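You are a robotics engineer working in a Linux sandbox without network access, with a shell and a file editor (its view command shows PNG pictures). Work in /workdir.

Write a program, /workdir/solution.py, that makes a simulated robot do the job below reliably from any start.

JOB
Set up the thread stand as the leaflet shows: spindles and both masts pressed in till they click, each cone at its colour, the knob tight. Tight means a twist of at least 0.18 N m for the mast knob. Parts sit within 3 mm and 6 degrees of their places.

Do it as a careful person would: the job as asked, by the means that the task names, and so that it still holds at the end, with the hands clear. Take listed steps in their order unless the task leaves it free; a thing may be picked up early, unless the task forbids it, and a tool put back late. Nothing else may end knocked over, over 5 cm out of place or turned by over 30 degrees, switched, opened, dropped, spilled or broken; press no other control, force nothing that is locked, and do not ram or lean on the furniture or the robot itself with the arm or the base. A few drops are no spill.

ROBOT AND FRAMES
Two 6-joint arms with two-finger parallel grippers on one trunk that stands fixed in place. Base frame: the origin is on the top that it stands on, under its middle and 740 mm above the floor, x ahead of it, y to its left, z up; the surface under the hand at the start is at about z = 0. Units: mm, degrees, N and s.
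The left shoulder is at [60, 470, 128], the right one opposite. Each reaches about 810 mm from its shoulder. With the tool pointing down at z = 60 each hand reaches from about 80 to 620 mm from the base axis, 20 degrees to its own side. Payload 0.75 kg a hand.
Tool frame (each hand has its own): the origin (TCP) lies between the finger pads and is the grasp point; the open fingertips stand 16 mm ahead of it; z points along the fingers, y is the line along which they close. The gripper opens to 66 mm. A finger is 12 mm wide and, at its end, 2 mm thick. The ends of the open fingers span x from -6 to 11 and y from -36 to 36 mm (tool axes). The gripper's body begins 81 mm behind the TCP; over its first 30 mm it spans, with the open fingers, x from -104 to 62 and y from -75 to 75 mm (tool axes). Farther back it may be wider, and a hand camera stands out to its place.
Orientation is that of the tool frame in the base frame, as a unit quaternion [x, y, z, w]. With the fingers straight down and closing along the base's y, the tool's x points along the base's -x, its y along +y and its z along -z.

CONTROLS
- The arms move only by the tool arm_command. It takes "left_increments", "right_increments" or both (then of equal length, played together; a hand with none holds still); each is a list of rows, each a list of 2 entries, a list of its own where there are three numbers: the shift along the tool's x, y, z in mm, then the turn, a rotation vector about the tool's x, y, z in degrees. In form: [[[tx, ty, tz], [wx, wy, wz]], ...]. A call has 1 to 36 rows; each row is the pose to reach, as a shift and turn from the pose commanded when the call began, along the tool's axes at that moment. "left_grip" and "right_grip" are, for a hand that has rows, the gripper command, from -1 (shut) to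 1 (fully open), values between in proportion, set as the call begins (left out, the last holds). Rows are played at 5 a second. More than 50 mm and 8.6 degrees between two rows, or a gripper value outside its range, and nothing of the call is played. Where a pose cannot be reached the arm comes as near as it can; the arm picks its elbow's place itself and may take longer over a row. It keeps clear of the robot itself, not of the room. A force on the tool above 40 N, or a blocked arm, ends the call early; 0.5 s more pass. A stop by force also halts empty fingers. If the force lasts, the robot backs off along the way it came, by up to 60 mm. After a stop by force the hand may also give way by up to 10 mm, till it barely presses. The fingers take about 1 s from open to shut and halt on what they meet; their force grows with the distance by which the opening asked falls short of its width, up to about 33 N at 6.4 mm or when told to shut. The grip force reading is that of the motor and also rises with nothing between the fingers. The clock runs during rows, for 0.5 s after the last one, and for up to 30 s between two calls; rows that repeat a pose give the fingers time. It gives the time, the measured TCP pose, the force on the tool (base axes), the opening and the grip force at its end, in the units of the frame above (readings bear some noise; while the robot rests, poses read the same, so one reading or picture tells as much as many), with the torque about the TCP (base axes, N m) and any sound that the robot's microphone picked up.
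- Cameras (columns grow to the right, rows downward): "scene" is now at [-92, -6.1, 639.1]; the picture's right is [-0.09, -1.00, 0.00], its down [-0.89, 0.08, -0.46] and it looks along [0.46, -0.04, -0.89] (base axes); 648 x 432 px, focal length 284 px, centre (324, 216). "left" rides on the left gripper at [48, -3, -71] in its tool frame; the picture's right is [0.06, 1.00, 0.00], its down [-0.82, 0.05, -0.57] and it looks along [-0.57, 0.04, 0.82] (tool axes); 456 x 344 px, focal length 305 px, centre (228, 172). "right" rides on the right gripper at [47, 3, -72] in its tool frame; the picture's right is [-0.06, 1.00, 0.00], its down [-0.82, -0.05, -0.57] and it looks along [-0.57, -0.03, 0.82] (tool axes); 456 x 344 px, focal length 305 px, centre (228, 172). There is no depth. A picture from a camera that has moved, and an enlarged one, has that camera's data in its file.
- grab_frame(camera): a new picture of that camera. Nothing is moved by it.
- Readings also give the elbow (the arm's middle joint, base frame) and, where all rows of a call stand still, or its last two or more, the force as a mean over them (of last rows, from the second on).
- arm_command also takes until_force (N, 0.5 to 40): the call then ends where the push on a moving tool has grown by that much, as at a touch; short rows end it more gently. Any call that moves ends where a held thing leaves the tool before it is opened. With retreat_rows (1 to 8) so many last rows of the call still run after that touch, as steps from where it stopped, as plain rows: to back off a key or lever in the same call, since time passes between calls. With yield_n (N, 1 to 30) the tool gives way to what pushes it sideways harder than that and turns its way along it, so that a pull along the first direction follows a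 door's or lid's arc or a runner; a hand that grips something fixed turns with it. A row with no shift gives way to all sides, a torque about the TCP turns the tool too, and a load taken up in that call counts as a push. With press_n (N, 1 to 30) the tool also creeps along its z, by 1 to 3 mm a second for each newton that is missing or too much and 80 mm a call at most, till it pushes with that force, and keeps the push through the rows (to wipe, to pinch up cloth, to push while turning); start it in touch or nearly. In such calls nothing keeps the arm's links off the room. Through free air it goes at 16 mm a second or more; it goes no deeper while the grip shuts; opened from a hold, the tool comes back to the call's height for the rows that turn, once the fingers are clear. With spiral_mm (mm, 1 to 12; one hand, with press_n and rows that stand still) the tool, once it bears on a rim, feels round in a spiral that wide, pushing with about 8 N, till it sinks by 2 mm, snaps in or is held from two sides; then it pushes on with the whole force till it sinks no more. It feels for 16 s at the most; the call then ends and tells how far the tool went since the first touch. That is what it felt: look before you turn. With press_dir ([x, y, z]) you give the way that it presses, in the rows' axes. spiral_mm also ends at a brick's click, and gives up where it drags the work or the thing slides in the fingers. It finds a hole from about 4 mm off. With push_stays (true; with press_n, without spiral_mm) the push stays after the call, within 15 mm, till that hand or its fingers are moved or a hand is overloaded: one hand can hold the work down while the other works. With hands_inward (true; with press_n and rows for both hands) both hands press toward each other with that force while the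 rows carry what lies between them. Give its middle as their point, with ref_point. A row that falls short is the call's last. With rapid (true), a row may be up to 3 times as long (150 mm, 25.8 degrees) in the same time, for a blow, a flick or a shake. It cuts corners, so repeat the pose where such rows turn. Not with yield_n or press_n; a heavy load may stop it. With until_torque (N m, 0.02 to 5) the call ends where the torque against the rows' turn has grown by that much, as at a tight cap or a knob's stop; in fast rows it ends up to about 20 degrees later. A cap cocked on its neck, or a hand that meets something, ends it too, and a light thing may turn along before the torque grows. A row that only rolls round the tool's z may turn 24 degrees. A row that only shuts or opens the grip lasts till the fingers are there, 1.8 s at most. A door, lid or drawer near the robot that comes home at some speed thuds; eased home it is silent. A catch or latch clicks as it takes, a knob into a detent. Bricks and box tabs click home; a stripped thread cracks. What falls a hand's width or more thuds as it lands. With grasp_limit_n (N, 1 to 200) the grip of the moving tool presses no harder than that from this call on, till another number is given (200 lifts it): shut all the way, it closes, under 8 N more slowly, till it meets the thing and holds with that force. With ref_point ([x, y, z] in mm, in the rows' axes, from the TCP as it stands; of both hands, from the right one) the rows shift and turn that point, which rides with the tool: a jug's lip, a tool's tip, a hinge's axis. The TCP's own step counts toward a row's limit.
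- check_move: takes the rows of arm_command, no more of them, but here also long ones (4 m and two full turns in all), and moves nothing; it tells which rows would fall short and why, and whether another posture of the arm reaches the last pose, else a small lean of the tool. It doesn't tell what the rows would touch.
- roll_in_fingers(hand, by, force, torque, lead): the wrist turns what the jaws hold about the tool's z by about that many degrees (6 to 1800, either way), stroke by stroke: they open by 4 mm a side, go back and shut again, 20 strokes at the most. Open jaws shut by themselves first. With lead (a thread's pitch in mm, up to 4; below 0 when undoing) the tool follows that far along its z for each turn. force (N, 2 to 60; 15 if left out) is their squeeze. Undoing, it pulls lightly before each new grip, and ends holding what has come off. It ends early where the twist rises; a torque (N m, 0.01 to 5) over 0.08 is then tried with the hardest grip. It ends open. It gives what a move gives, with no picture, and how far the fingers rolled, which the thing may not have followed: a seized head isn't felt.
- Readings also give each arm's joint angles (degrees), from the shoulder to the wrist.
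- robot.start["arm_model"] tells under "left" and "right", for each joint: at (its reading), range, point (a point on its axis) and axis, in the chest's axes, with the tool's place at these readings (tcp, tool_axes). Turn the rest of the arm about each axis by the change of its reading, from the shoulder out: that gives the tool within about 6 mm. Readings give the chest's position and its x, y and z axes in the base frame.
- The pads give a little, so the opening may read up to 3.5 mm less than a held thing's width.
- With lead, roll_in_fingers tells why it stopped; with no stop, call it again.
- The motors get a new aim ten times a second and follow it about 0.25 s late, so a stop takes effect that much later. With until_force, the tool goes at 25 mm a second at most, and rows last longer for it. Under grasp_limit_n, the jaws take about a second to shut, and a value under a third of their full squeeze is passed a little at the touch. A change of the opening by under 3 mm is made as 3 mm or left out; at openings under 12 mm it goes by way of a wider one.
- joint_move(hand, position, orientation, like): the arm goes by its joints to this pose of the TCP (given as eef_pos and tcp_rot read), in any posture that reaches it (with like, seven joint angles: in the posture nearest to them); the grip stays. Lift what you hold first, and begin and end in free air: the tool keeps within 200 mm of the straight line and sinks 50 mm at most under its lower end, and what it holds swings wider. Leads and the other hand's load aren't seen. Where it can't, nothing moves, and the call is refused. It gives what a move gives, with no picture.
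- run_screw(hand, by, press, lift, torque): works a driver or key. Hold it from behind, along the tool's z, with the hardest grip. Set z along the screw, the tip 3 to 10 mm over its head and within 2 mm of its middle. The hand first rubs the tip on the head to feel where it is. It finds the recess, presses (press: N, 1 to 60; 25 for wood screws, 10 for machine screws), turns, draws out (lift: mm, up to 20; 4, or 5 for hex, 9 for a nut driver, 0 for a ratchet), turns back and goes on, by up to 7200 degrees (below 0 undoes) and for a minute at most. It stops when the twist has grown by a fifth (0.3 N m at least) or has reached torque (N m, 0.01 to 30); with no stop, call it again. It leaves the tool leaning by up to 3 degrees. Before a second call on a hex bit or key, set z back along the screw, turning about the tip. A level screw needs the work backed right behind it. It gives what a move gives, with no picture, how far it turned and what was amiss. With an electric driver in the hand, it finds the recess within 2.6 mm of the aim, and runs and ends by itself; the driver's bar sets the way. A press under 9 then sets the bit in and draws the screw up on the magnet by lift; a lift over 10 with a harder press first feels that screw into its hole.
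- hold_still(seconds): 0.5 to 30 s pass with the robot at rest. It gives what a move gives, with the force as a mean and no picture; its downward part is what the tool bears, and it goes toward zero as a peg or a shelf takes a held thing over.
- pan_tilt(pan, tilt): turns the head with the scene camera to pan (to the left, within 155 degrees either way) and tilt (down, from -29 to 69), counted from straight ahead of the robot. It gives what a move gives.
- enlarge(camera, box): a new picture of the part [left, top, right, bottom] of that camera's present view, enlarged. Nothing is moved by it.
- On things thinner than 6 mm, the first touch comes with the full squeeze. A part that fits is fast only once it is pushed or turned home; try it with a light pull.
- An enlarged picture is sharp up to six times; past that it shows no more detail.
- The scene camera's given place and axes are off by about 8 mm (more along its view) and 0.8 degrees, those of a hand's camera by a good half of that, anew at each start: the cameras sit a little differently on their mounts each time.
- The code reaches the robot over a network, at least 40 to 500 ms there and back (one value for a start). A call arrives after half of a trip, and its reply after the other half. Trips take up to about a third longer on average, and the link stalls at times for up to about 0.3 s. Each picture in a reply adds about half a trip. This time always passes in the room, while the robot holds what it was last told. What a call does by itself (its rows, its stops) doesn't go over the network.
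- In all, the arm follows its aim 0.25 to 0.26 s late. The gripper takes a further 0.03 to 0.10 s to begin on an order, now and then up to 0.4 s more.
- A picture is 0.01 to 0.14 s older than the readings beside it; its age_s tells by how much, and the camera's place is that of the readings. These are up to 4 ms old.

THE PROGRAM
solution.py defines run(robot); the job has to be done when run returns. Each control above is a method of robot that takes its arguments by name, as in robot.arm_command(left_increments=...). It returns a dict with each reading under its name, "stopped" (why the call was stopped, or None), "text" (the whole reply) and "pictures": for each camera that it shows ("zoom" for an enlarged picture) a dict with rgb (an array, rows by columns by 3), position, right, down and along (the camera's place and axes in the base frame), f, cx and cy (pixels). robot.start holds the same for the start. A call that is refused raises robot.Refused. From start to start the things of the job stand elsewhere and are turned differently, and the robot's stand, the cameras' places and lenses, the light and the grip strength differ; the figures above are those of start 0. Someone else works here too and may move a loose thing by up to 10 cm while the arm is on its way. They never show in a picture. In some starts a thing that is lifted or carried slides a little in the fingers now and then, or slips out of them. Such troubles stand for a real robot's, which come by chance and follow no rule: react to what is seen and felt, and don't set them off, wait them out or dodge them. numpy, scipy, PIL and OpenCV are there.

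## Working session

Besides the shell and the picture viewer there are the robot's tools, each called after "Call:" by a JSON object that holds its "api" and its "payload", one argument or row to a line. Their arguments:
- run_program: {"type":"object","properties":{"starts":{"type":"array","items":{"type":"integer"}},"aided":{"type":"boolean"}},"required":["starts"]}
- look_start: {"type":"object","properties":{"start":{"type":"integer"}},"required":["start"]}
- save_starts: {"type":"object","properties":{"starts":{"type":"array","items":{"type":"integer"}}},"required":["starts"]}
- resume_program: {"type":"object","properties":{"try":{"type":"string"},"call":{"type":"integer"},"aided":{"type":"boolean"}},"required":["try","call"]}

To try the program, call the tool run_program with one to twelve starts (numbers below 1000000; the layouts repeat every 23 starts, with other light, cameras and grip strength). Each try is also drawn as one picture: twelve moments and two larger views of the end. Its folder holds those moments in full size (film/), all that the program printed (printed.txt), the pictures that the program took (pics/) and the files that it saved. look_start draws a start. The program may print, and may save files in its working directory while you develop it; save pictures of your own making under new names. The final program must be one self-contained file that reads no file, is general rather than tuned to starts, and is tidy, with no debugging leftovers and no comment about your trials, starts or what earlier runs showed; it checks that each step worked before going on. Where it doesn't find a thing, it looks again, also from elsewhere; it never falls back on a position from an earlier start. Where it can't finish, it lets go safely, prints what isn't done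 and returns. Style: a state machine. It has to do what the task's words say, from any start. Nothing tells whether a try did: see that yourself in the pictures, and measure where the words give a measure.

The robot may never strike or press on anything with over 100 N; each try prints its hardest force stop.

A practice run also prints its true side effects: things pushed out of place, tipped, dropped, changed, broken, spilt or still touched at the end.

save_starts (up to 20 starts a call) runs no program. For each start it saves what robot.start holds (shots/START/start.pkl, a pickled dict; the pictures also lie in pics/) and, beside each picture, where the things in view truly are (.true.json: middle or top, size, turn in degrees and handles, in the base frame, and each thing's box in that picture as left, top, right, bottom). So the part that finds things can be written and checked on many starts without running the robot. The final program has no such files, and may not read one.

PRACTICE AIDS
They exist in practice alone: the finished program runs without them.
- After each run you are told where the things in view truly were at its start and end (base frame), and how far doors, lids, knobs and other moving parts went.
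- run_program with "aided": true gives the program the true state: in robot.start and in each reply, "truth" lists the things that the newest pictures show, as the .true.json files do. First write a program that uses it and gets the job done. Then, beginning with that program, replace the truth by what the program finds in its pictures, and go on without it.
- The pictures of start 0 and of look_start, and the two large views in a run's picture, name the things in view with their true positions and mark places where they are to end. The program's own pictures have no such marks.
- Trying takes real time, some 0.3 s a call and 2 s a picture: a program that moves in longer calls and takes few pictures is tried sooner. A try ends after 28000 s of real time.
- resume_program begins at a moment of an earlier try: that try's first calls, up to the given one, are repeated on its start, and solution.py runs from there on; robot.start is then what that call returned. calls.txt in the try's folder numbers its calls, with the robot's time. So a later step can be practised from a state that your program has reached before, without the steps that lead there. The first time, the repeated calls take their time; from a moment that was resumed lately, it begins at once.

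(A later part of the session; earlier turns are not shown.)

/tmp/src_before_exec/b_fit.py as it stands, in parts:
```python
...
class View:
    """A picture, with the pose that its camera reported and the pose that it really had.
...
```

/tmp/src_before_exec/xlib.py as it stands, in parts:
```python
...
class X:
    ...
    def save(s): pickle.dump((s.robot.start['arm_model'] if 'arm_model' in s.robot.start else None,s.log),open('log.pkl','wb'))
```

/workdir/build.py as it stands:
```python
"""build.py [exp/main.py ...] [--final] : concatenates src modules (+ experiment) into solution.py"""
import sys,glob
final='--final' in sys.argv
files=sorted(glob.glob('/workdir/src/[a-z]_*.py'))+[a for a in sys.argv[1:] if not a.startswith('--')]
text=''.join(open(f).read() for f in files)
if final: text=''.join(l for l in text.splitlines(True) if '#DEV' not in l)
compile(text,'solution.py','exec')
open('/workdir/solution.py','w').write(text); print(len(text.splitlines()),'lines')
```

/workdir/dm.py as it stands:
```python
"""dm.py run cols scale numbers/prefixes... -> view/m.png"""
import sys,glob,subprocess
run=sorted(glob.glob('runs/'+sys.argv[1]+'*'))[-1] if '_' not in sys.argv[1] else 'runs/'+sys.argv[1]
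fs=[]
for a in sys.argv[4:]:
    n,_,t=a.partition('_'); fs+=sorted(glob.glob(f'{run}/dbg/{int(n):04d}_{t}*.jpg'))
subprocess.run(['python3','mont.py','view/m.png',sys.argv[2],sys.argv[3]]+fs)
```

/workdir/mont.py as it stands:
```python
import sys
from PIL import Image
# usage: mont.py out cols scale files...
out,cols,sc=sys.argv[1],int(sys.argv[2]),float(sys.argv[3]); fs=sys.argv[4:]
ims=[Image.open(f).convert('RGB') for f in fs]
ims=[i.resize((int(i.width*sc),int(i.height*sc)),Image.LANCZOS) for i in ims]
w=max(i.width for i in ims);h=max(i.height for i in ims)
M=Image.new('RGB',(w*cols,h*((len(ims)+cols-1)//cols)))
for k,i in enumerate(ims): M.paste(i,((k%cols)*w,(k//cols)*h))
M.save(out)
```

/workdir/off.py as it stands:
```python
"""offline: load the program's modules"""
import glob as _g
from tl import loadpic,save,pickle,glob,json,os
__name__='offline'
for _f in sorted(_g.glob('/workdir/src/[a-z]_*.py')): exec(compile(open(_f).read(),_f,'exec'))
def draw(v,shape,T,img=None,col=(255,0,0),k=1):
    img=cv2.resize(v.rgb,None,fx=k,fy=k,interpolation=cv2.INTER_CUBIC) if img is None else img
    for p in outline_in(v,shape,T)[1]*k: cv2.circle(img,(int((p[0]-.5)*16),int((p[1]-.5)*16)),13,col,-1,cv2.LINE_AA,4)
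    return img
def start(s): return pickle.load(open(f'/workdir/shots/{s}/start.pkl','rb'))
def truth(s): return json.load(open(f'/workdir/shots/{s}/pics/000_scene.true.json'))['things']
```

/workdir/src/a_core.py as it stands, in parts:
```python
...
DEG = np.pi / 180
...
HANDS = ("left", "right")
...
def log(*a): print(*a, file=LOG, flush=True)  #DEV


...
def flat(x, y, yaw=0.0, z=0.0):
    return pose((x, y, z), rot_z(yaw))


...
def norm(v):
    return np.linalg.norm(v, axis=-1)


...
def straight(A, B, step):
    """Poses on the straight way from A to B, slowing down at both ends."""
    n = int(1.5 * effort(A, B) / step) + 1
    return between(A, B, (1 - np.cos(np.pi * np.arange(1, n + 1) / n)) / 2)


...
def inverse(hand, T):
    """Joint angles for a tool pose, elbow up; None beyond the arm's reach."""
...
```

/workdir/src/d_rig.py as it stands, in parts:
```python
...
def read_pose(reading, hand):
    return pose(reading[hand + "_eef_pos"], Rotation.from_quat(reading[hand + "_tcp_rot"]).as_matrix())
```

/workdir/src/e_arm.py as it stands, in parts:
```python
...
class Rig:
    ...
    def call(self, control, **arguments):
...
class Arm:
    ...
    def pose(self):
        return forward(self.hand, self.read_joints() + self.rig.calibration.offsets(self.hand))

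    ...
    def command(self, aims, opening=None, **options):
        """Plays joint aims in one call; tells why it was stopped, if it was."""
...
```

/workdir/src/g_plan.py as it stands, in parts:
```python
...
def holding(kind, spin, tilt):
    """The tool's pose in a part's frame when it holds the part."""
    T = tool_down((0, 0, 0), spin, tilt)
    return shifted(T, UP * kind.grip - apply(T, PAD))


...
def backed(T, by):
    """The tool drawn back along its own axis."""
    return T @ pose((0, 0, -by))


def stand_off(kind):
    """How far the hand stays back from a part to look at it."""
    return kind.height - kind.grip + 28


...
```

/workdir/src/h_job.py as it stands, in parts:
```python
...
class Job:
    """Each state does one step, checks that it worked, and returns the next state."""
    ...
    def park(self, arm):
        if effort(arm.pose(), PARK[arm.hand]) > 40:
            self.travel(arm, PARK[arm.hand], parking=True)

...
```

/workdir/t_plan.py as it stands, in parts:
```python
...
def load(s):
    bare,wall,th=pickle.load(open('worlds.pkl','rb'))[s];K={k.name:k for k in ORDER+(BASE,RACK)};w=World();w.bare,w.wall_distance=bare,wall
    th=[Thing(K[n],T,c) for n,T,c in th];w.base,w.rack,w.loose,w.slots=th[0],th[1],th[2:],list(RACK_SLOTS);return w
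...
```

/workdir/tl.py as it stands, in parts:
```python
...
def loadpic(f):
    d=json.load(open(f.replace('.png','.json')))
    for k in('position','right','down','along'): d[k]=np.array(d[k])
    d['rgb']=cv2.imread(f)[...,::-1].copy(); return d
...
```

```bash
cd /workdir && python3 - <<'EOF'
import numpy as np
d=np.load('runs/028_start0/dbg/0353_cone.npz'); np.set_printoptions(precision=2,suppress=True); print(d['pose'])
EOF
ls runs/028_start0/pics | tail -5; tail -3 runs/028_start0/log.txt; python3 mont.py view/m.png 2 1.4 runs/028_start0/film/11_669s.png runs/028_start0/film/10_562s.png
```

```text
[[  0.55   0.79   0.29  92.52]
 [  0.84  -0.51  -0.19  43.99]
 [ -0.     0.35  -0.94 211.  ]
 [  0.     0.     0.     1.  ]]
381_left.png
391_left.json
391_left.png
395_right.json
395_right.png
pick yellow cone [102.99  30.51   0.  ] to 145.0 [ 236.85 -220.35   26.  ] right -14.999999999999998 cost 0.3
   #353 cone q=0.14 n=13 d [ 8.  10.3 -0.  -0.   0.   0. ] at [115.1  35.4  -0. ]
SETBACK pick the yellow cone is not where it was
```

View /workdir/runs/028_start0/film.png

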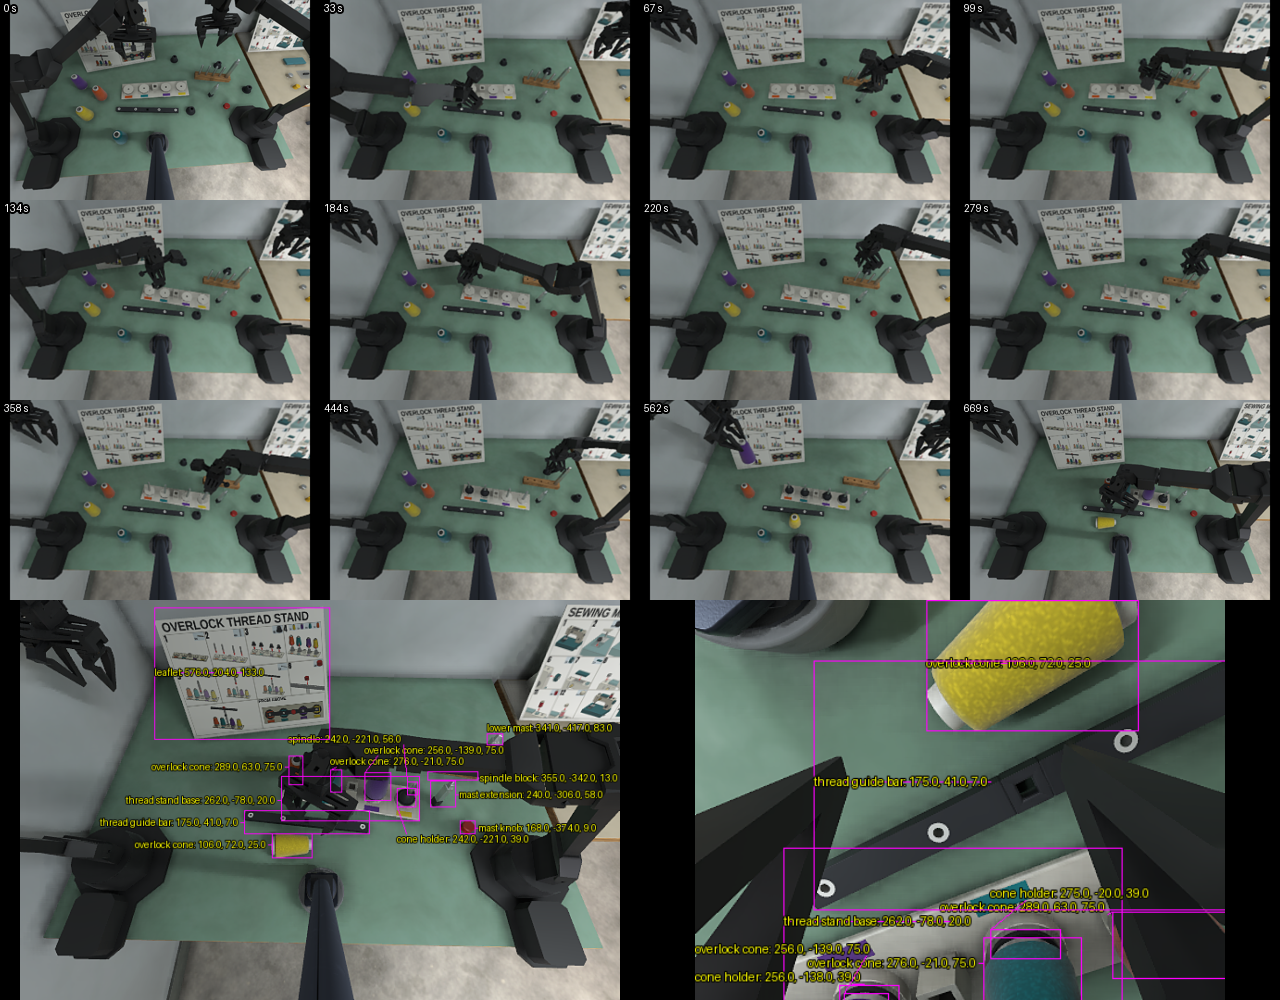

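```bash
cd /workdir && for s in 1 5; do echo "--- $s"; tail -14 runs/028_start$s/log.txt | cut -c1-260; done; echo --- 2; tail -22 runs/028_start2/log.txt | cut -c1-220; echo --- 3; cat runs/028_start3/log.txt | cut -c1-200; echo --- 4; tail -12 runs/028_start4/log.txt | cut -c1-200
```

```text
--- 1
== #55 choose t=97
== #55 make_room t=97
== #55 haul t=97
   #58 base q=0.87 n=109 d [-0.1  0.2  0.   0.   0.   0.1] at [430.9  34.3   0. ]
      glide [ 0.84 -3.64  0.47] [-0.2 -0.1 -0.2] z 55.7 [0.8, -0.1, 1.6]
      glide [-0.23  0.91 -1.  ] [ 0.2 -0.3 -0.1] z 45.7 [-0.1, -1.0, 0.0]
      glide [-0.94  0.33  0.64] [0.1 0.1 0. ] z 31.7 [-0.6, 1.1, 1.6]
      opening 0 55.4 33.1
      haul [ 7.02  0.49 -0.92] [-2.52 -0.65 -0.07 -1.77 -0.24  0.52] [10.5, 7.0, -1.3] 55.4
      haul [ 3.29  0.7  -0.72] [-2.7  -0.75  0.01 -1.99 -0.2   0.67] [9.8, 10.8, -2.0] 55.4
      haul [ 0.44  1.96 -0.71] [-2.76 -0.7  -0.19 -2.04 -0.3   0.72] [10.9, 10.6, 0.2] 55.4
      haul [-0.14  0.29 -0.84] [-2.73 -0.84 -0.04 -2.1  -0.49  0.71] [10.0, 5.6, 0.4] 55.1
      #67 arm_command ['stopped in row 4 (left hand): the held thing left the tool; the commanded pose is now the measured one']
SETBACK haul the left arm was stopped: stopped in row 4 (left hand): the held thing left the tool; the commanded pose is now the measured one
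--- 5
   seen mast extension black [(0.6, [332.0, -302.0])]
== #38 choose t=84
== #38 make_room t=84
== #38 haul t=84
   #41 base q=0.93 n=105 d [-0.1 -0.2  0.   0.   0.   0. ] at [372.4  33.8   0. ]
      glide [ 0.13  1.97 -0.23] [ 0.1  0.  -0.4] z 55.7 [0.7, 0.3, 1.8]
      glide [0.34 0.4  0.11] [-0.  -0.1  0.1] z 45.7 [1.6, 0.2, 1.8]
      glide [-0.76 -1.21  0.47] [0.2 0.1 0.1] z 31.7 [-0.2, 0.7, 0.5]
      opening 0 55.9 32.5
      haul [-4.54  3.35 -1.07] [-0.4  -0.2   0.8  -0.32  1.14  0.03] [7.1, 14.3, -0.2] 55.6
      haul [-3.37  0.98 -0.86] [-0.67 -0.2   0.67 -0.46  1.11  0.5 ] [5.5, 14.8, 0.1] 55.4
      haul [-1.01  0.74  0.32] [-0.81 -0.21  0.72 -0.47  0.99  0.55] [6.0, 13.8, -0.2] 54.8
      #49 arm_command ['stopped in row 4 (right hand): the held thing left the tool; the commanded pose is now the measured one']
SETBACK haul the right arm was stopped: stopped in row 4 (right hand): the held thing left the tool; the commanded pose is now the measured one
--- 2
   #142 base q=0.51 n=44 d [-0.4  0.1  0.   0.   0.   0. ] at [ 333.4 -125.4    0. ]
      glide [ 0.67 -0.02 -0.47] [-0.4  0.1  0.1] z 101.9 [0.8, 0.3, 1.4]
      glide [ 0.6  -0.2  -1.31] [ 0.3  0.2 -0.4] z 96.9 [-0.5, 0.8, 0.6]
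      glide [-0.4   0.16  0.54] [-0.   0.   0.1] z 87.6 [0.7, 0.4, 0.7]
      glide [-0.04  0.29  1.32] [ 0.2 -0.  -0. ] z 82.4 [-0.2, 0.1, 8.9]
      opening 31.6 31.9 0.0
      glide [-0.89 -0.32  0.35] [ 0.2 -0.1  0.1] z 126.9 [1.1, 0.3, -2.6]
   #150 spindle q=0.56 n=28 d [ 0.8  0.3  0.  -0.   0.   0. ] at [ 341.7 -183.9   12.7]
== #150 choose t=318
== #150 press t=318
press spindle right
      glide [-0.17  1.06  0.18] [ 0.2 -0.1 -0. ] z 124.7 [1.2, 0.6, 2.2]
      glide [-0.17  0.57  0.98] [-0.   0.1 -0. ] z 120.7 [0.3, 0.0, 1.0]
      glide [ 1.31 -0.11  0.79] [-0.   0.1 -0. ] z 116.7 [0.4, 1.1, 5.8]
      #155 arm_command ['heard: snap']
      press 12 [-0.1   0.02 -1.08] F [0.3, -0.5, 11.5]
      glide [-1.13 -1.3  -0.44] [-0.1  0.2  0. ] z 132.7 [0.6, -0.7, -1.7]
== #157 choose t=331
== #157 pick t=331
pick spindle [ 503.95 -318.94   15.  ] to -145.0 [ 354.49 -268.83   12.7 ] right 10.0 cost 0.3
   #159 spindle q=0.33 n=11 d [ 2.6 10.  -0.  -0.   0.  -0. ] at [ 514.3 -319.5   15. ]
SETBACK pick the spindle is not where it was
--- 3
== #0 begin t=0
SETBACK begin a pose is out of reach
--- 4
   seen cone teal [(0.54, [182.0, 247.0])]
   seen cone purple [(0.72, [370.0, 419.0])]
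   seen cone yellow [(0.7, [216.0, 364.0])]
   seen cone holder black [(0.88, [87.0, -256.0]), (0.9, [145.0, -60.0]), (0.84, [545.0, -263.0]), (0.86, [489.0, -465.0])]
   seen knob red [(0.86, [173.0, -233.0])]
   seen mast extension black [(0.7, [246.0, -240.0])]
== #39 choose t=90
== #39 make_room t=90
== #39 pick t=90
pick guide bar [244.39 -17.65   0.  ] to None [ 315. -360.    0.] right 0.0 cost 1.1
   #41 bar q=0.07 n=7 d [ -2.3 -15.3   0.    0.   -0.   -1.6] at [259.7 -19.9   0. ]
SETBACK pick the guide bar is not where it was
```

```bash
cd /workdir && grep -n -E "pick spindle| spindle q" runs/028_start2/log.txt | cut -c1-200; python3 dm.py 028_start2 4 1.0 $(grep -E " spindle q" runs/028_start2/log.txt | sed 's/ *#\([0-9]*\) .*/\1_spindle/')
```

```text
82:pick spindle [ 481.25 -207.22   15.  ] to 145.0 [312.58  18.24  12.7 ] right 10.0 cost 0.1
83:   #78 spindle q=0.80 n=40 d [ 4.8 -0.4  0.  -0.1  0.   0. ] at [ 480.7 -202.5   15. ]
85:   #80 spindle q=0.48 n=24 d [ 0.6  1.  -0.  -0.1 -0.   0. ] at [ 479.5 -202.1   15. ]
100:   #94 spindle q=0.80 n=40 d [ 0.8  0.1 -0.  -0.1 -0.   0. ] at [312.   20.2  12.7]
115:pick spindle [ 488.82 -244.46   15.  ] to 60.0 [324.53 -64.67  12.7 ] right 0.0 cost 0.0
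116:   #106 spindle q=0.76 n=38 d [ 4.7  1.   0.  -0.  -0.   0. ] at [ 488.1 -239.8   15. ]
118:   #108 spindle q=0.50 n=25 d [-0.2  1.1 -0.  -0.1  0.   0. ] at [ 487.  -239.9   15. ]
133:   #122 spindle q=0.48 n=24 d [-0.   0.4  0.  -0.1 -0.   0. ] at [324.3 -65.7  12.7]
148:pick spindle [ 496.39 -281.7    15.  ] to -60.0 [ 342.11 -184.32   12.7 ] right 0.0 cost 0.2
149:   #134 spindle q=0.84 n=41 d [ 2.8  4.3  0.  -0.1 -0.   0. ] at [ 493.2 -277.7   15. ]
151:   #136 spindle q=0.56 n=28 d [ 0.2  1.1 -0.  -0.1 -0.   0. ] at [ 492.1 -277.2   15. ]
166:   #150 spindle q=0.56 n=28 d [ 0.8  0.3  0.  -0.   0.   0. ] at [ 341.7 -183.9   12.7]
178:pick spindle [ 503.95 -318.94   15.  ] to -145.0 [ 354.49 -268.83   12.7 ] right 10.0 cost 0.3
179:   #159 spindle q=0.33 n=11 d [ 2.6 10.  -0.  -0.   0.  -0. ] at [ 514.3 -319.5   15. ]
```

View /workdir/view/m.png

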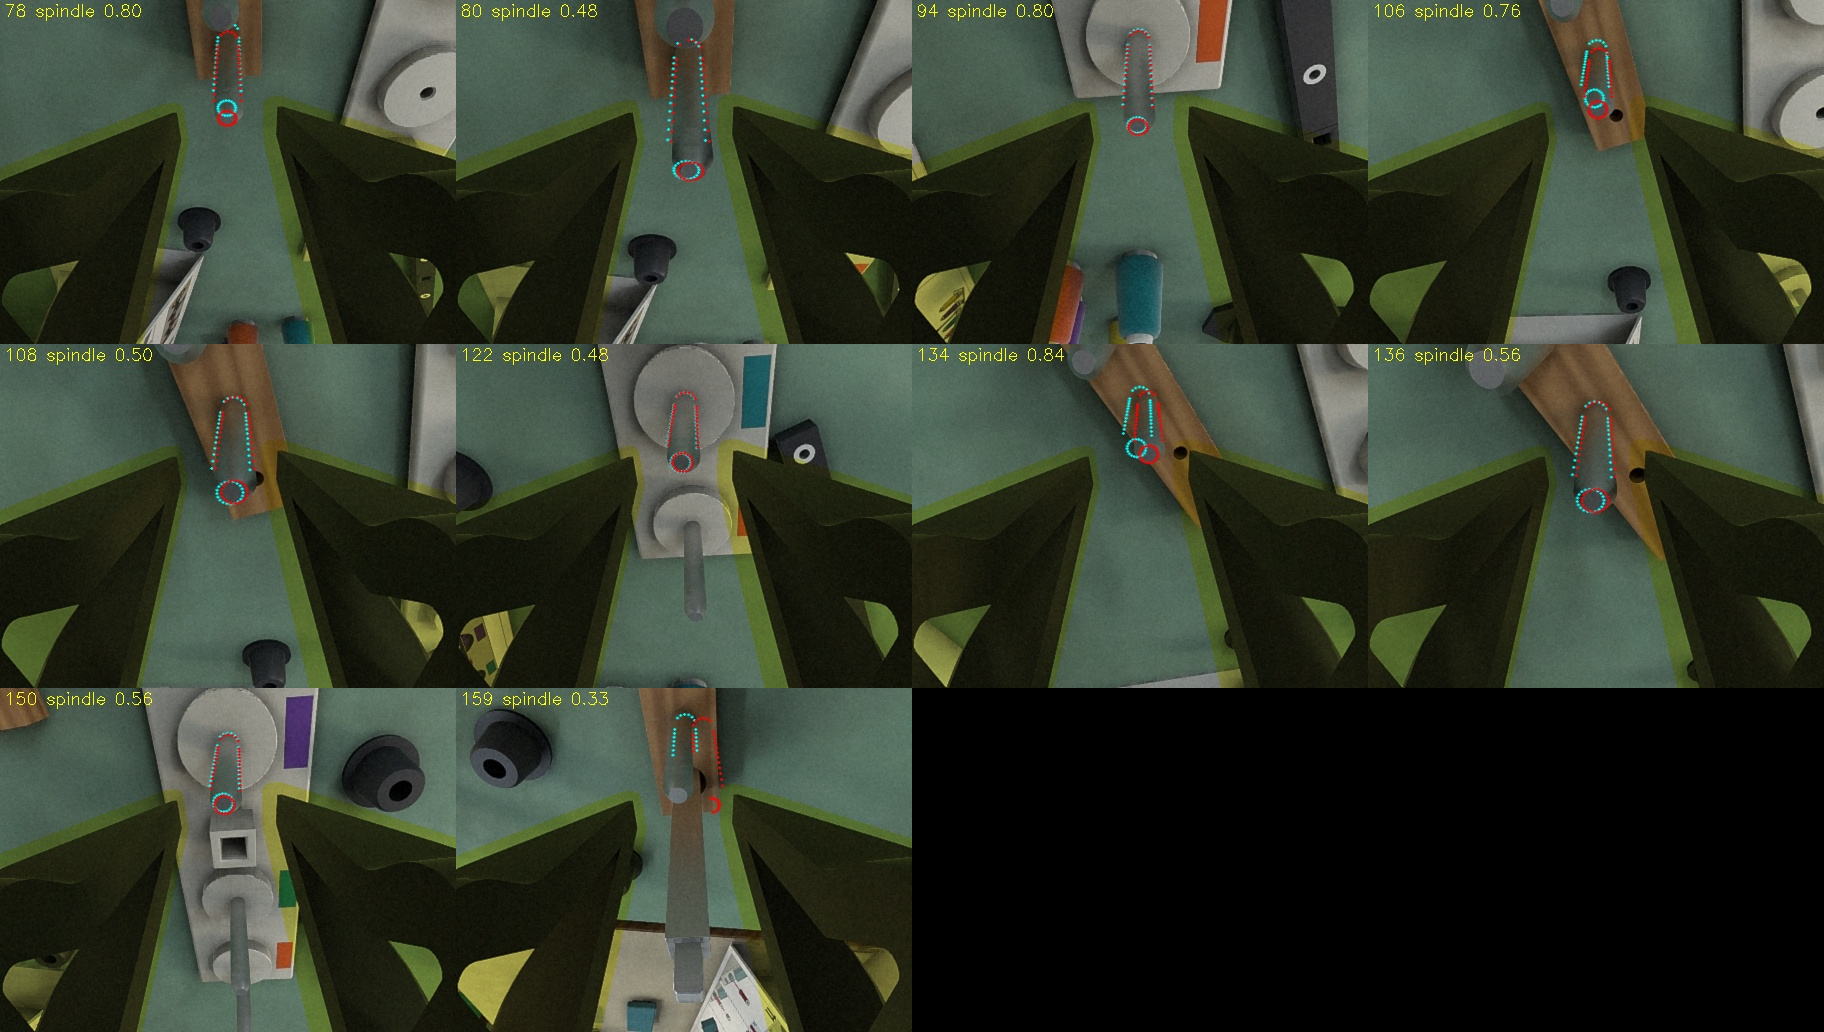

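```bash
cd /workdir && cat tl.py; ls runs/028_start2/pics | head -60 | tr '\n' ' '; python3 - <<'EOF'
import cv2,numpy as np
ims=[]
for n in ('0080_spindle','0108_spindle','0136_spindle','0122_spindle','0078_spindle'):
    im=cv2.imread(f'/workdir/runs/028_start2/dbg/{n}.jpg')[10:200,180:280]
    im=np.clip(im*1.7,0,255).astype('u1')
    ims.append(cv2.resize(im,None,fx=3.6,fy=3.6,interpolation=cv2.INTER_CUBIC))
cv2.imwrite('/workdir/view/m.png',np.hstack(ims))
EOF
```

```text
"""offline helpers"""
import json,pickle,glob,os,numpy as np,cv2
from scipy.spatial.transform import Rotation as Rot
np.set_printoptions(precision=2,suppress=True,linewidth=170)
def loadpic(f):
    d=json.load(open(f.replace('.png','.json')))
    for k in('position','right','down','along'): d[k]=np.array(d[k])
    d['rgb']=cv2.imread(f)[...,::-1].copy(); return d
def back(p,u,v,z):
    d=p['along']+p['right']*(u-p['cx'])/p['f']+p['down']*(v-p['cy'])/p['f']
    return p['position']+d*(z-p['position'][2])/d[2]
def save(name,tiles,cols):
    h=max(t.shape[0] for t in tiles);w=max(t.shape[1] for t in tiles)
    M=np.zeros((h*((len(tiles)+cols-1)//cols),w*cols,3),'u1')
    for k,t in enumerate(tiles): M[k//cols*h:k//cols*h+t.shape[0],k%cols*w:k%cols*w+t.shape[1]]=t
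    cv2.imwrite(name,M[...,::-1])
000_left.json 000_left.png 000_right.json 000_right.png 000_scene.json 000_scene.png 005_zoom.json 005_zoom.png 006_zoom.json 006_zoom.png 007_zoom.json 007_zoom.png 008_zoom.json 008_zoom.png 010_zoom.json 010_zoom.png 011_zoom.json 011_zoom.png 014_left.json 014_left.png 017_left.json 017_left.png 019_left.json 019_left.png 022_left.json 022_left.png 026_left.json 026_left.png 029_left.json 029_left.png 031_left.json 031_left.png 037_right.json 037_right.png 040_right.json 040_right.png 042_right.json 042_right.png 045_right.json 045_right.png 048_right.json 048_right.png 050_right.json 050_right.png 053_right.json 053_right.png 057_left.json 057_left.png 073_left.json 073_left.png 076_zoom.json 076_zoom.png 077_zoom.json 077_zoom.png 078_zoom.json 078_zoom.png 079_zoom.json 079_zoom.png 080_zoom.json 080_zoom.png 
```

View /workdir/view/m.png

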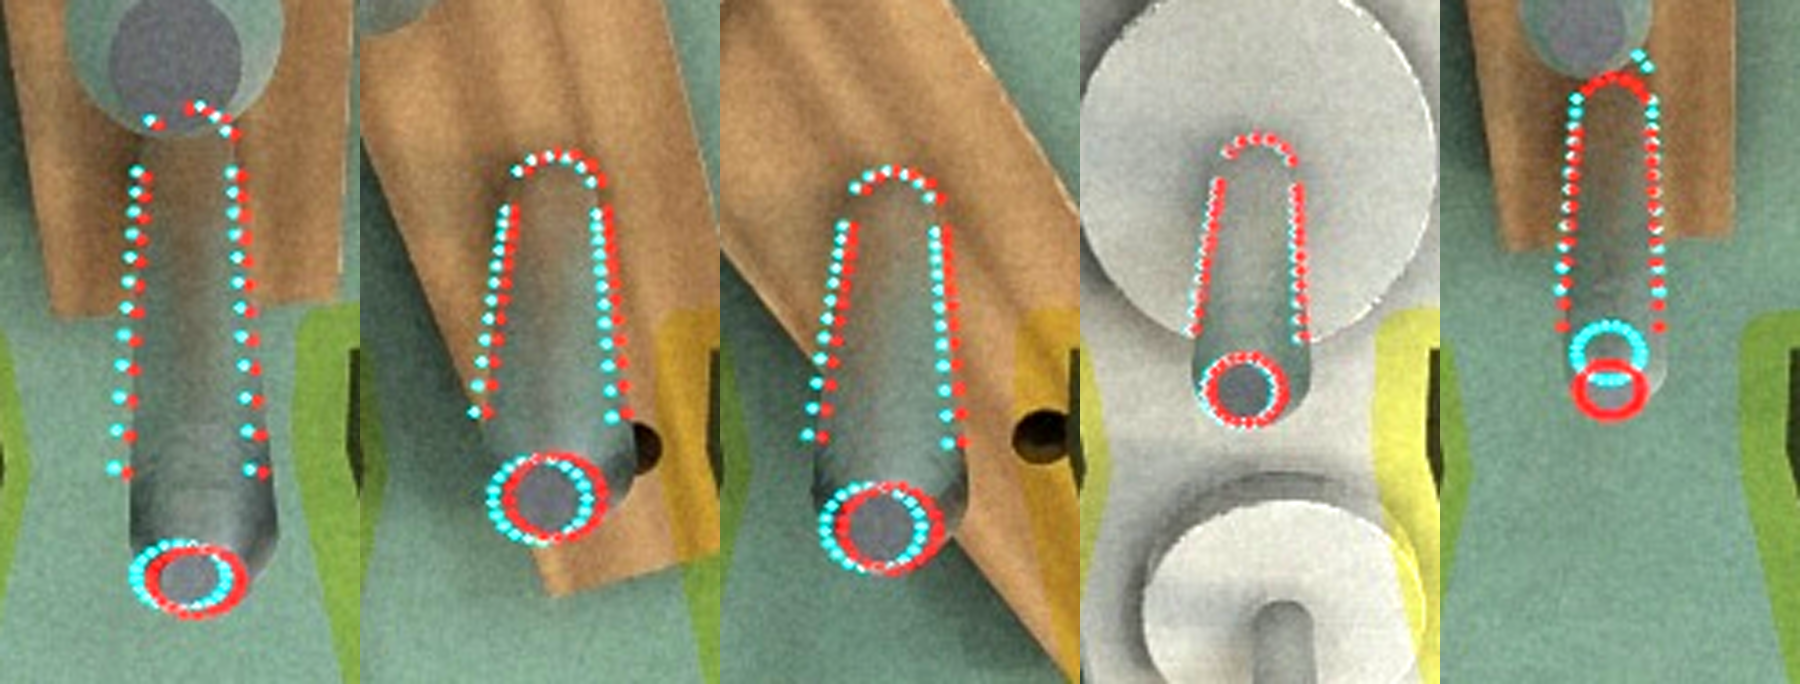

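```bash
cd /workdir && cat >> off.py <<'EOF'

def dbgview(run,name,f=None):
    """the View of dbg/<name>.npz, with its raw picture"""
    d=np.load(glob.glob(f'/workdir/runs/{run}/dbg/{name}*.npz')[0]); best=None
    for j in glob.glob(f'/workdir/runs/{run}/pics/*_[lr]*.json'):
        p=json.load(open(j)); e=np.linalg.norm(np.array(p['position'])-d['pose'][:3,3])
        if e<60:
            img=cv2.imread(glob.glob(f'/workdir/runs/{run}/dbg/{name}*.jpg')[0]); raw=cv2.imread(j.replace('.json','.png'))
            e=np.median(np.abs(img[...,1].astype(int)-raw[...,1]))+np.abs(img[...,1].astype(int)-raw[...,1]).mean()
            if best is None or e<best[0]: best=(e,j)
    v=View(loadpic(best[1].replace('.json','.png')),'left' if 'left' in best[1] else 'right'); v.pose=d['pose']
    return v,d
EOF
cat > t2.py <<'EOF'
from off import *
t=[]
for n in ('0332','0340','0350','0353'):
    v,d=dbgview('028_start0',n); t.append(draw(v,cone_shape,flat(103,30.5)))
save('view/m.png',t,4)
EOF
python3 t2.py
```

```text
(no output)
```

View /workdir/view/m.png

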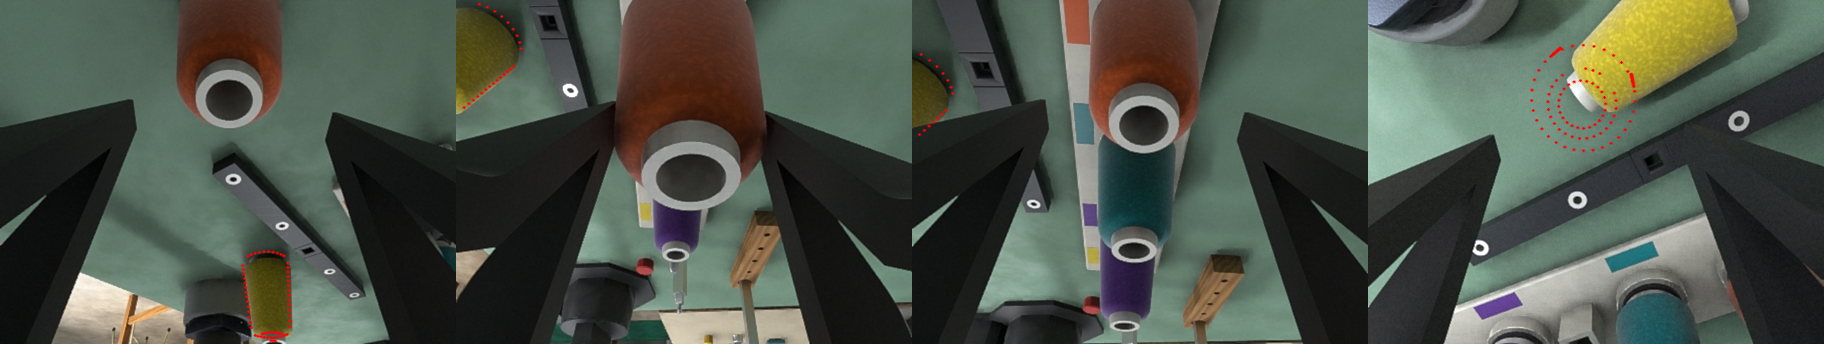

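```bash
cd /workdir && cp runs/028_start0/st/0350.pkl resume.pkl && cat > exp/x1.py <<'EOF'
def _pick(self):
    carry, thing = self.carry, self.carry.thing
    kind, arm, hold = thing.kind, self.rig.arms[carry.hand], holding(thing.kind, 0, carry.tilt)
    thing.pose = thing.pose @ flat(0, 0, carry.pick_spin)
    self.park(self.rig.arms["left"])
    self.rig.call("enlarge", camera="scene", box=[200, 200, 416, 344])
    B = backed(thing.pose @ hold, stand_off(kind))
    poses = straight(arm.pose(), B, 36)
    aims, tr = arm.aims(poses)
    for i in range(0, len(aims), 4):
        arm.command(aims[i:i+4], 62)
        log(arm.pose()[:3,3], poses[i:i+4][-1][:3,3])
        self.rig.call("enlarge", camera="scene", box=[200, 200, 416, 344])
    return None
_pick.__name__="pick"
Job.pick = _pick
EOF
python3 build.py exp/x1.py
```

```text
1937 lines
```

Call:
{"api": "resume_program", "payload": {
  "try": "028_start0",
  "call": 350
}}

```text
start 0: the program ran to its end; ended at 672 s after 14 calls; force stops 0; side effects: none; picture: runs/029_start0/film.png
truly, at the start (base frame, mm): thread stand base middle [294.0, -5.0, 20.0], turned -90.0 degrees; cone holder middle [444.0, -402.0, 16.0], turned 111.0 degrees; overlock cone middle [271.0, 283.0, 48.0], turned -175.0 degrees; cone holder middle [156.0, -182.0, 16.0], turned -148.0 degrees; overlock cone middle [40.0, 164.0, 48.0], turned -158.0 degrees; cone holder middle [509.0, -138.0, 16.0], turned 128.0 degrees; overlock cone middle [347.0, 401.0, 48.0], turned -19.0 degrees; cone holder middle [261.0, -520.0, 16.0], turned 113.0 degrees; overlock cone middle [163.0, 339.0, 48.0], turned -9.0 degrees; thread guide bar middle [175.0, 41.0, 7.0], turned 85.0 degrees; spindle middle [370.0,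 -265.0, 59.0], turned -100.0 degrees; spindle middle [363.0, -302.0, 59.0], turned -100.0 degrees; spindle middle [356.0, -340.0, 59.0], turned -100.0 degrees; spindle middle [349.0, -377.0, 59.0], turned -100.0 degrees; lower mast middle [342.0, -416.0, 83.0], turned -100.0 degrees; mast extension middle [240.0, -306.0, 58.0], turned -77.0 degrees
truly, at the end (base frame, mm): thread stand base middle [262.0, -78.0, 20.0], turned -99.0 degrees; cone holder middle [256.0, -138.0, 39.0], turned 161.0 degrees; overlock cone middle [289.0, 63.0, 75.0], turned -139.0 degrees; overlock cone middle [276.0, -21.0, 75.0], turned -48.0 degrees; cone holder middle [275.0, -20.0, 39.0], turned 163.0 degrees; overlock cone middle [256.0, -139.0, 75.0], turned -27.0 degrees; cone holder middle [242.0, -221.0, 39.0], turned 134.0 degrees; overlock cone middle [106.0, 72.0, 25.0], turned -19.0 degrees; thread guide bar middle [175.0, 41.0, 7.0], turned 85.0 degrees; spindle middle [242.0, -221.0, 56.0], turned -54.0 degrees; lower mast middle [341.0, -417.0, 83.0], turned -100.0 degrees; mast extension middle [240.0, -306.0, 58.0], turned -77.0 degrees; mast knob middle [168.0, -374.0, 9.0], turned 88.0 degrees; leaflet middle [576.0, 204.0, 133.0], turned -80.0 degrees; spindle block middle [355.0, -342.0, 13.0], turned -100.0 degrees
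Not done: 1 x cone, 1 x lower mast, 1 x mast extension, 1 x guide bar, 1 x knob
```

```bash
cd /workdir && cat runs/029_start0/log.txt | cut -c1-200; ls runs/029_start0/pics; python3 mont.py view/m.png 4 0.7 $(ls runs/029_start0/pics/*zoom.png | tail -7)
```

```text
== #350 pick t=657
[ 284.67 -417.67  282.33] [ 283.78 -417.67  281.53]
[ 249.02 -323.03  250.14] [ 248.45 -324.16  249.19]
[ 201.4  -198.45  204.3 ] [ 201.12 -198.89  205.86]
[156.28 -78.79 160.59] [155.56 -78.33 164.16]
[125.81   3.29 134.11] [125.06   2.42 136.23]
[118.89  23.96 128.54] [117.64  22.05 129.44]
392_left.json
392_left.png
395_zoom.json
395_zoom.png
397_zoom.json
397_zoom.png
399_zoom.json
399_zoom.png
401_zoom.json
401_zoom.png
403_zoom.json
403_zoom.png
405_zoom.json
405_zoom.png
407_zoom.json
407_zoom.png
```

View /workdir/view/m.png

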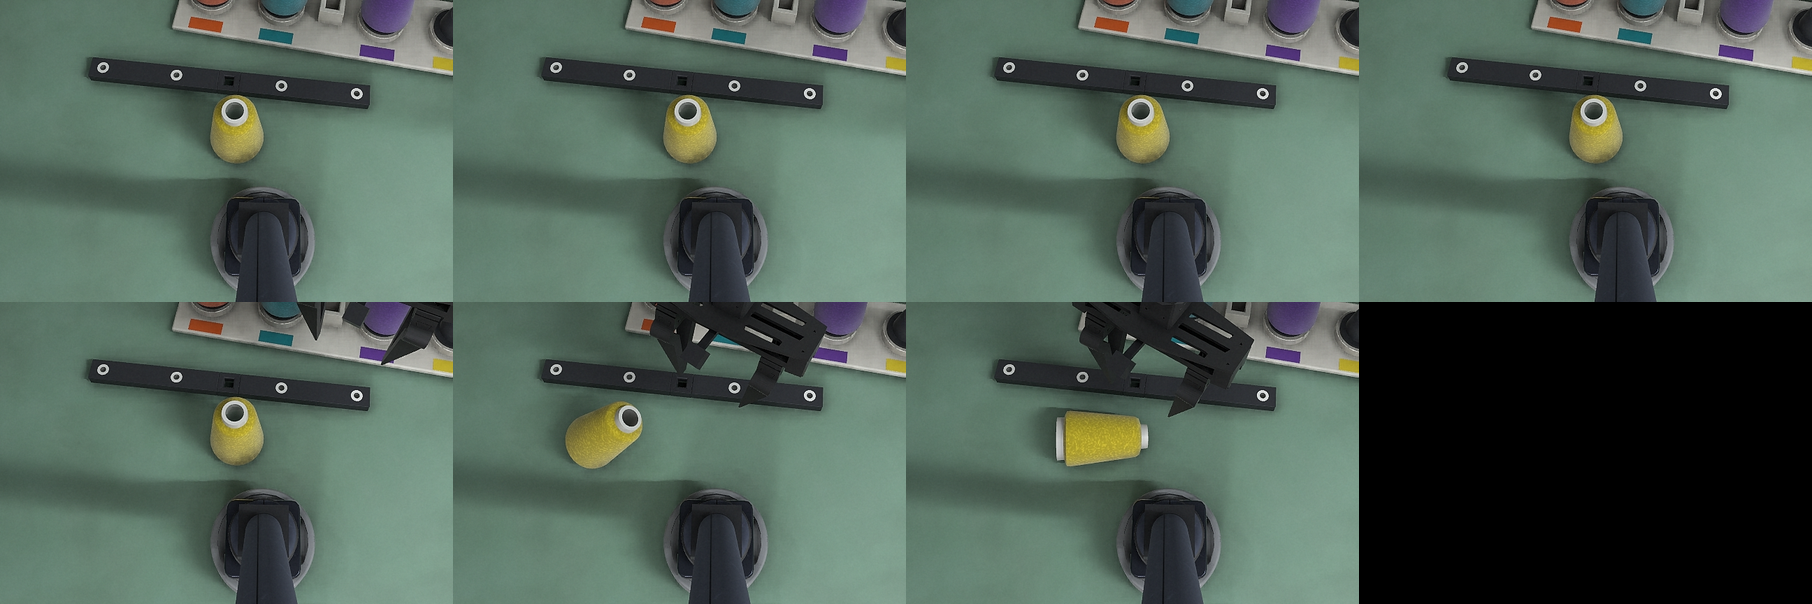

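```bash
cd /workdir
cat > t2.py <<'EOF'
from off import *
for s in range(23):
    st=start(s); o=[]
    for h in HANDS:
        T=read_pose(st,h); q=inverse(h,T)
        o.append(f"{T[:3,3].round()} {None if q is None else (q/DEG).round()}")
    print(s,*o)
EOF
python3 t2.py
```

```text
0 [284.  60. 273.] [-61.  26.  44.  -0. 111. -61.] [ 345. -237.  263.] [39.  2. 80. -0. 98. 39.]
1 [347.  75. 241.] [-54.  30.  44.  -0. 107. -54.] [ 349. -230.  252.] [40.  4. 81. -0. 96. 40.]
2 [348.  66. 214.] [-55.  31.  48.   0. 102. -54.] [ 282. -215.  306.] [ 49.  -2.  77.  -0. 105.  49.]
3 [290.  -6. 213.] [-64.  45.  23.   0. 113. -64.] [ 365. -376.  242.] [17. -7. 96. -0. 92. 17.]
4 [334. 119. 216.] [-52.  18.  68.  -0.  95. -52.] [ 323. -145.  272.] [ 51.  14.  64.  -0. 103.  51.]
5 [349.  62. 213.] [-55.  32.  46.   0. 103. -55.] [ 296. -193.  264.] [49.  2. 81.  0. 98. 49.]
6 [340.  98. 215.] [-53.  22.  61.  -0.  97. -53.] [ 268. -109.  269.] [ 60.  13.  65.   0. 103.  60.]
7 [346.  77. 241.] [-54.  30.  44.   0. 107. -54.] [ 365. -204.  217.] [41.  9. 81.  0. 91. 41.]
8 [345.  80. 213.] [-54.  27.  55.   0.  99. -54.] [ 355. -221.  216.] [40.  6. 85. -0. 90. 40.]
9 [353.  33. 214.] [-56.  43.  25.   0. 112. -56.] [ 360. -335.  282.] [ 24.  -5.  85.  -0. 100.  24.]
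10 [347.  73. 214.] [-54.  29.  51.   0. 101. -54.] [ 360. -212.  215.] [41.  7. 83. -0. 90. 41.]
11 [350.  56. 214.] [-55.  34.  43.   0. 104. -55.] [ 296. -195.  270.] [49.  1. 80. -0. 99. 49.]
12 [353.  31. 212.] [-56.  45.  24.   0. 113. -56.] [ 365. -277.  217.] [32.  1. 91. -0. 88. 32.]
13 [344.  87. 214.] [-53.  25.  57.   0.  98. -53.] [ 359. -215.  215.] [41.  7. 84. -0. 90. 41.]
14 [352.  38. 214.] [-56.  41.  31.   0. 110. -56.] [ 365. -273.  271.] [33.  2. 80. -0. 99. 33.]
15 [350.  55. 214.] [-55.  34.  42.   0. 104. -55.] [ 370. -196.  215.] [42. 11. 78.  0. 91. 42.]
16 [354.  32. 216.] [-56.  44.  24.   0. 112. -56.] [ 403. -252.  216.] [32.  9. 80.  0. 91. 32.]
17 [347.  70. 214.] [-54.  29.  50.   0. 101. -54.] [ 359. -327.  299.] [ 26.  -4.  81.  -0. 103.  26.]
18 [344.  84. 216.] [-54.  26.  56.  -0.  99. -53.] [ 317. -273.  265.] [37. -6. 90. -0. 97. 37.]
19 [338. 108. 248.] [-52.  21.  57.  -0. 103. -53.] [ 314. -730.  202.] [-46.   2.  92.  -0.  88. -46.]
20 [340. 102. 215.] [-53.  22.  62.  -0.  96. -53.] [ 314. -164.  262.] [50.  9. 73. -0. 99. 50.]
21 [331. 127. 215.] [-52.  16.  71.  -0.  94. -52.] [ 328. -718.  248.] [-43.   3.  83.  -0.  96. -43.]
22 [348.  70. 214.] [-54.  30.  50.  -0. 101. -54.] [ 396. -471.  210.] [-0. -4. 98. -0. 86. -0.]
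```

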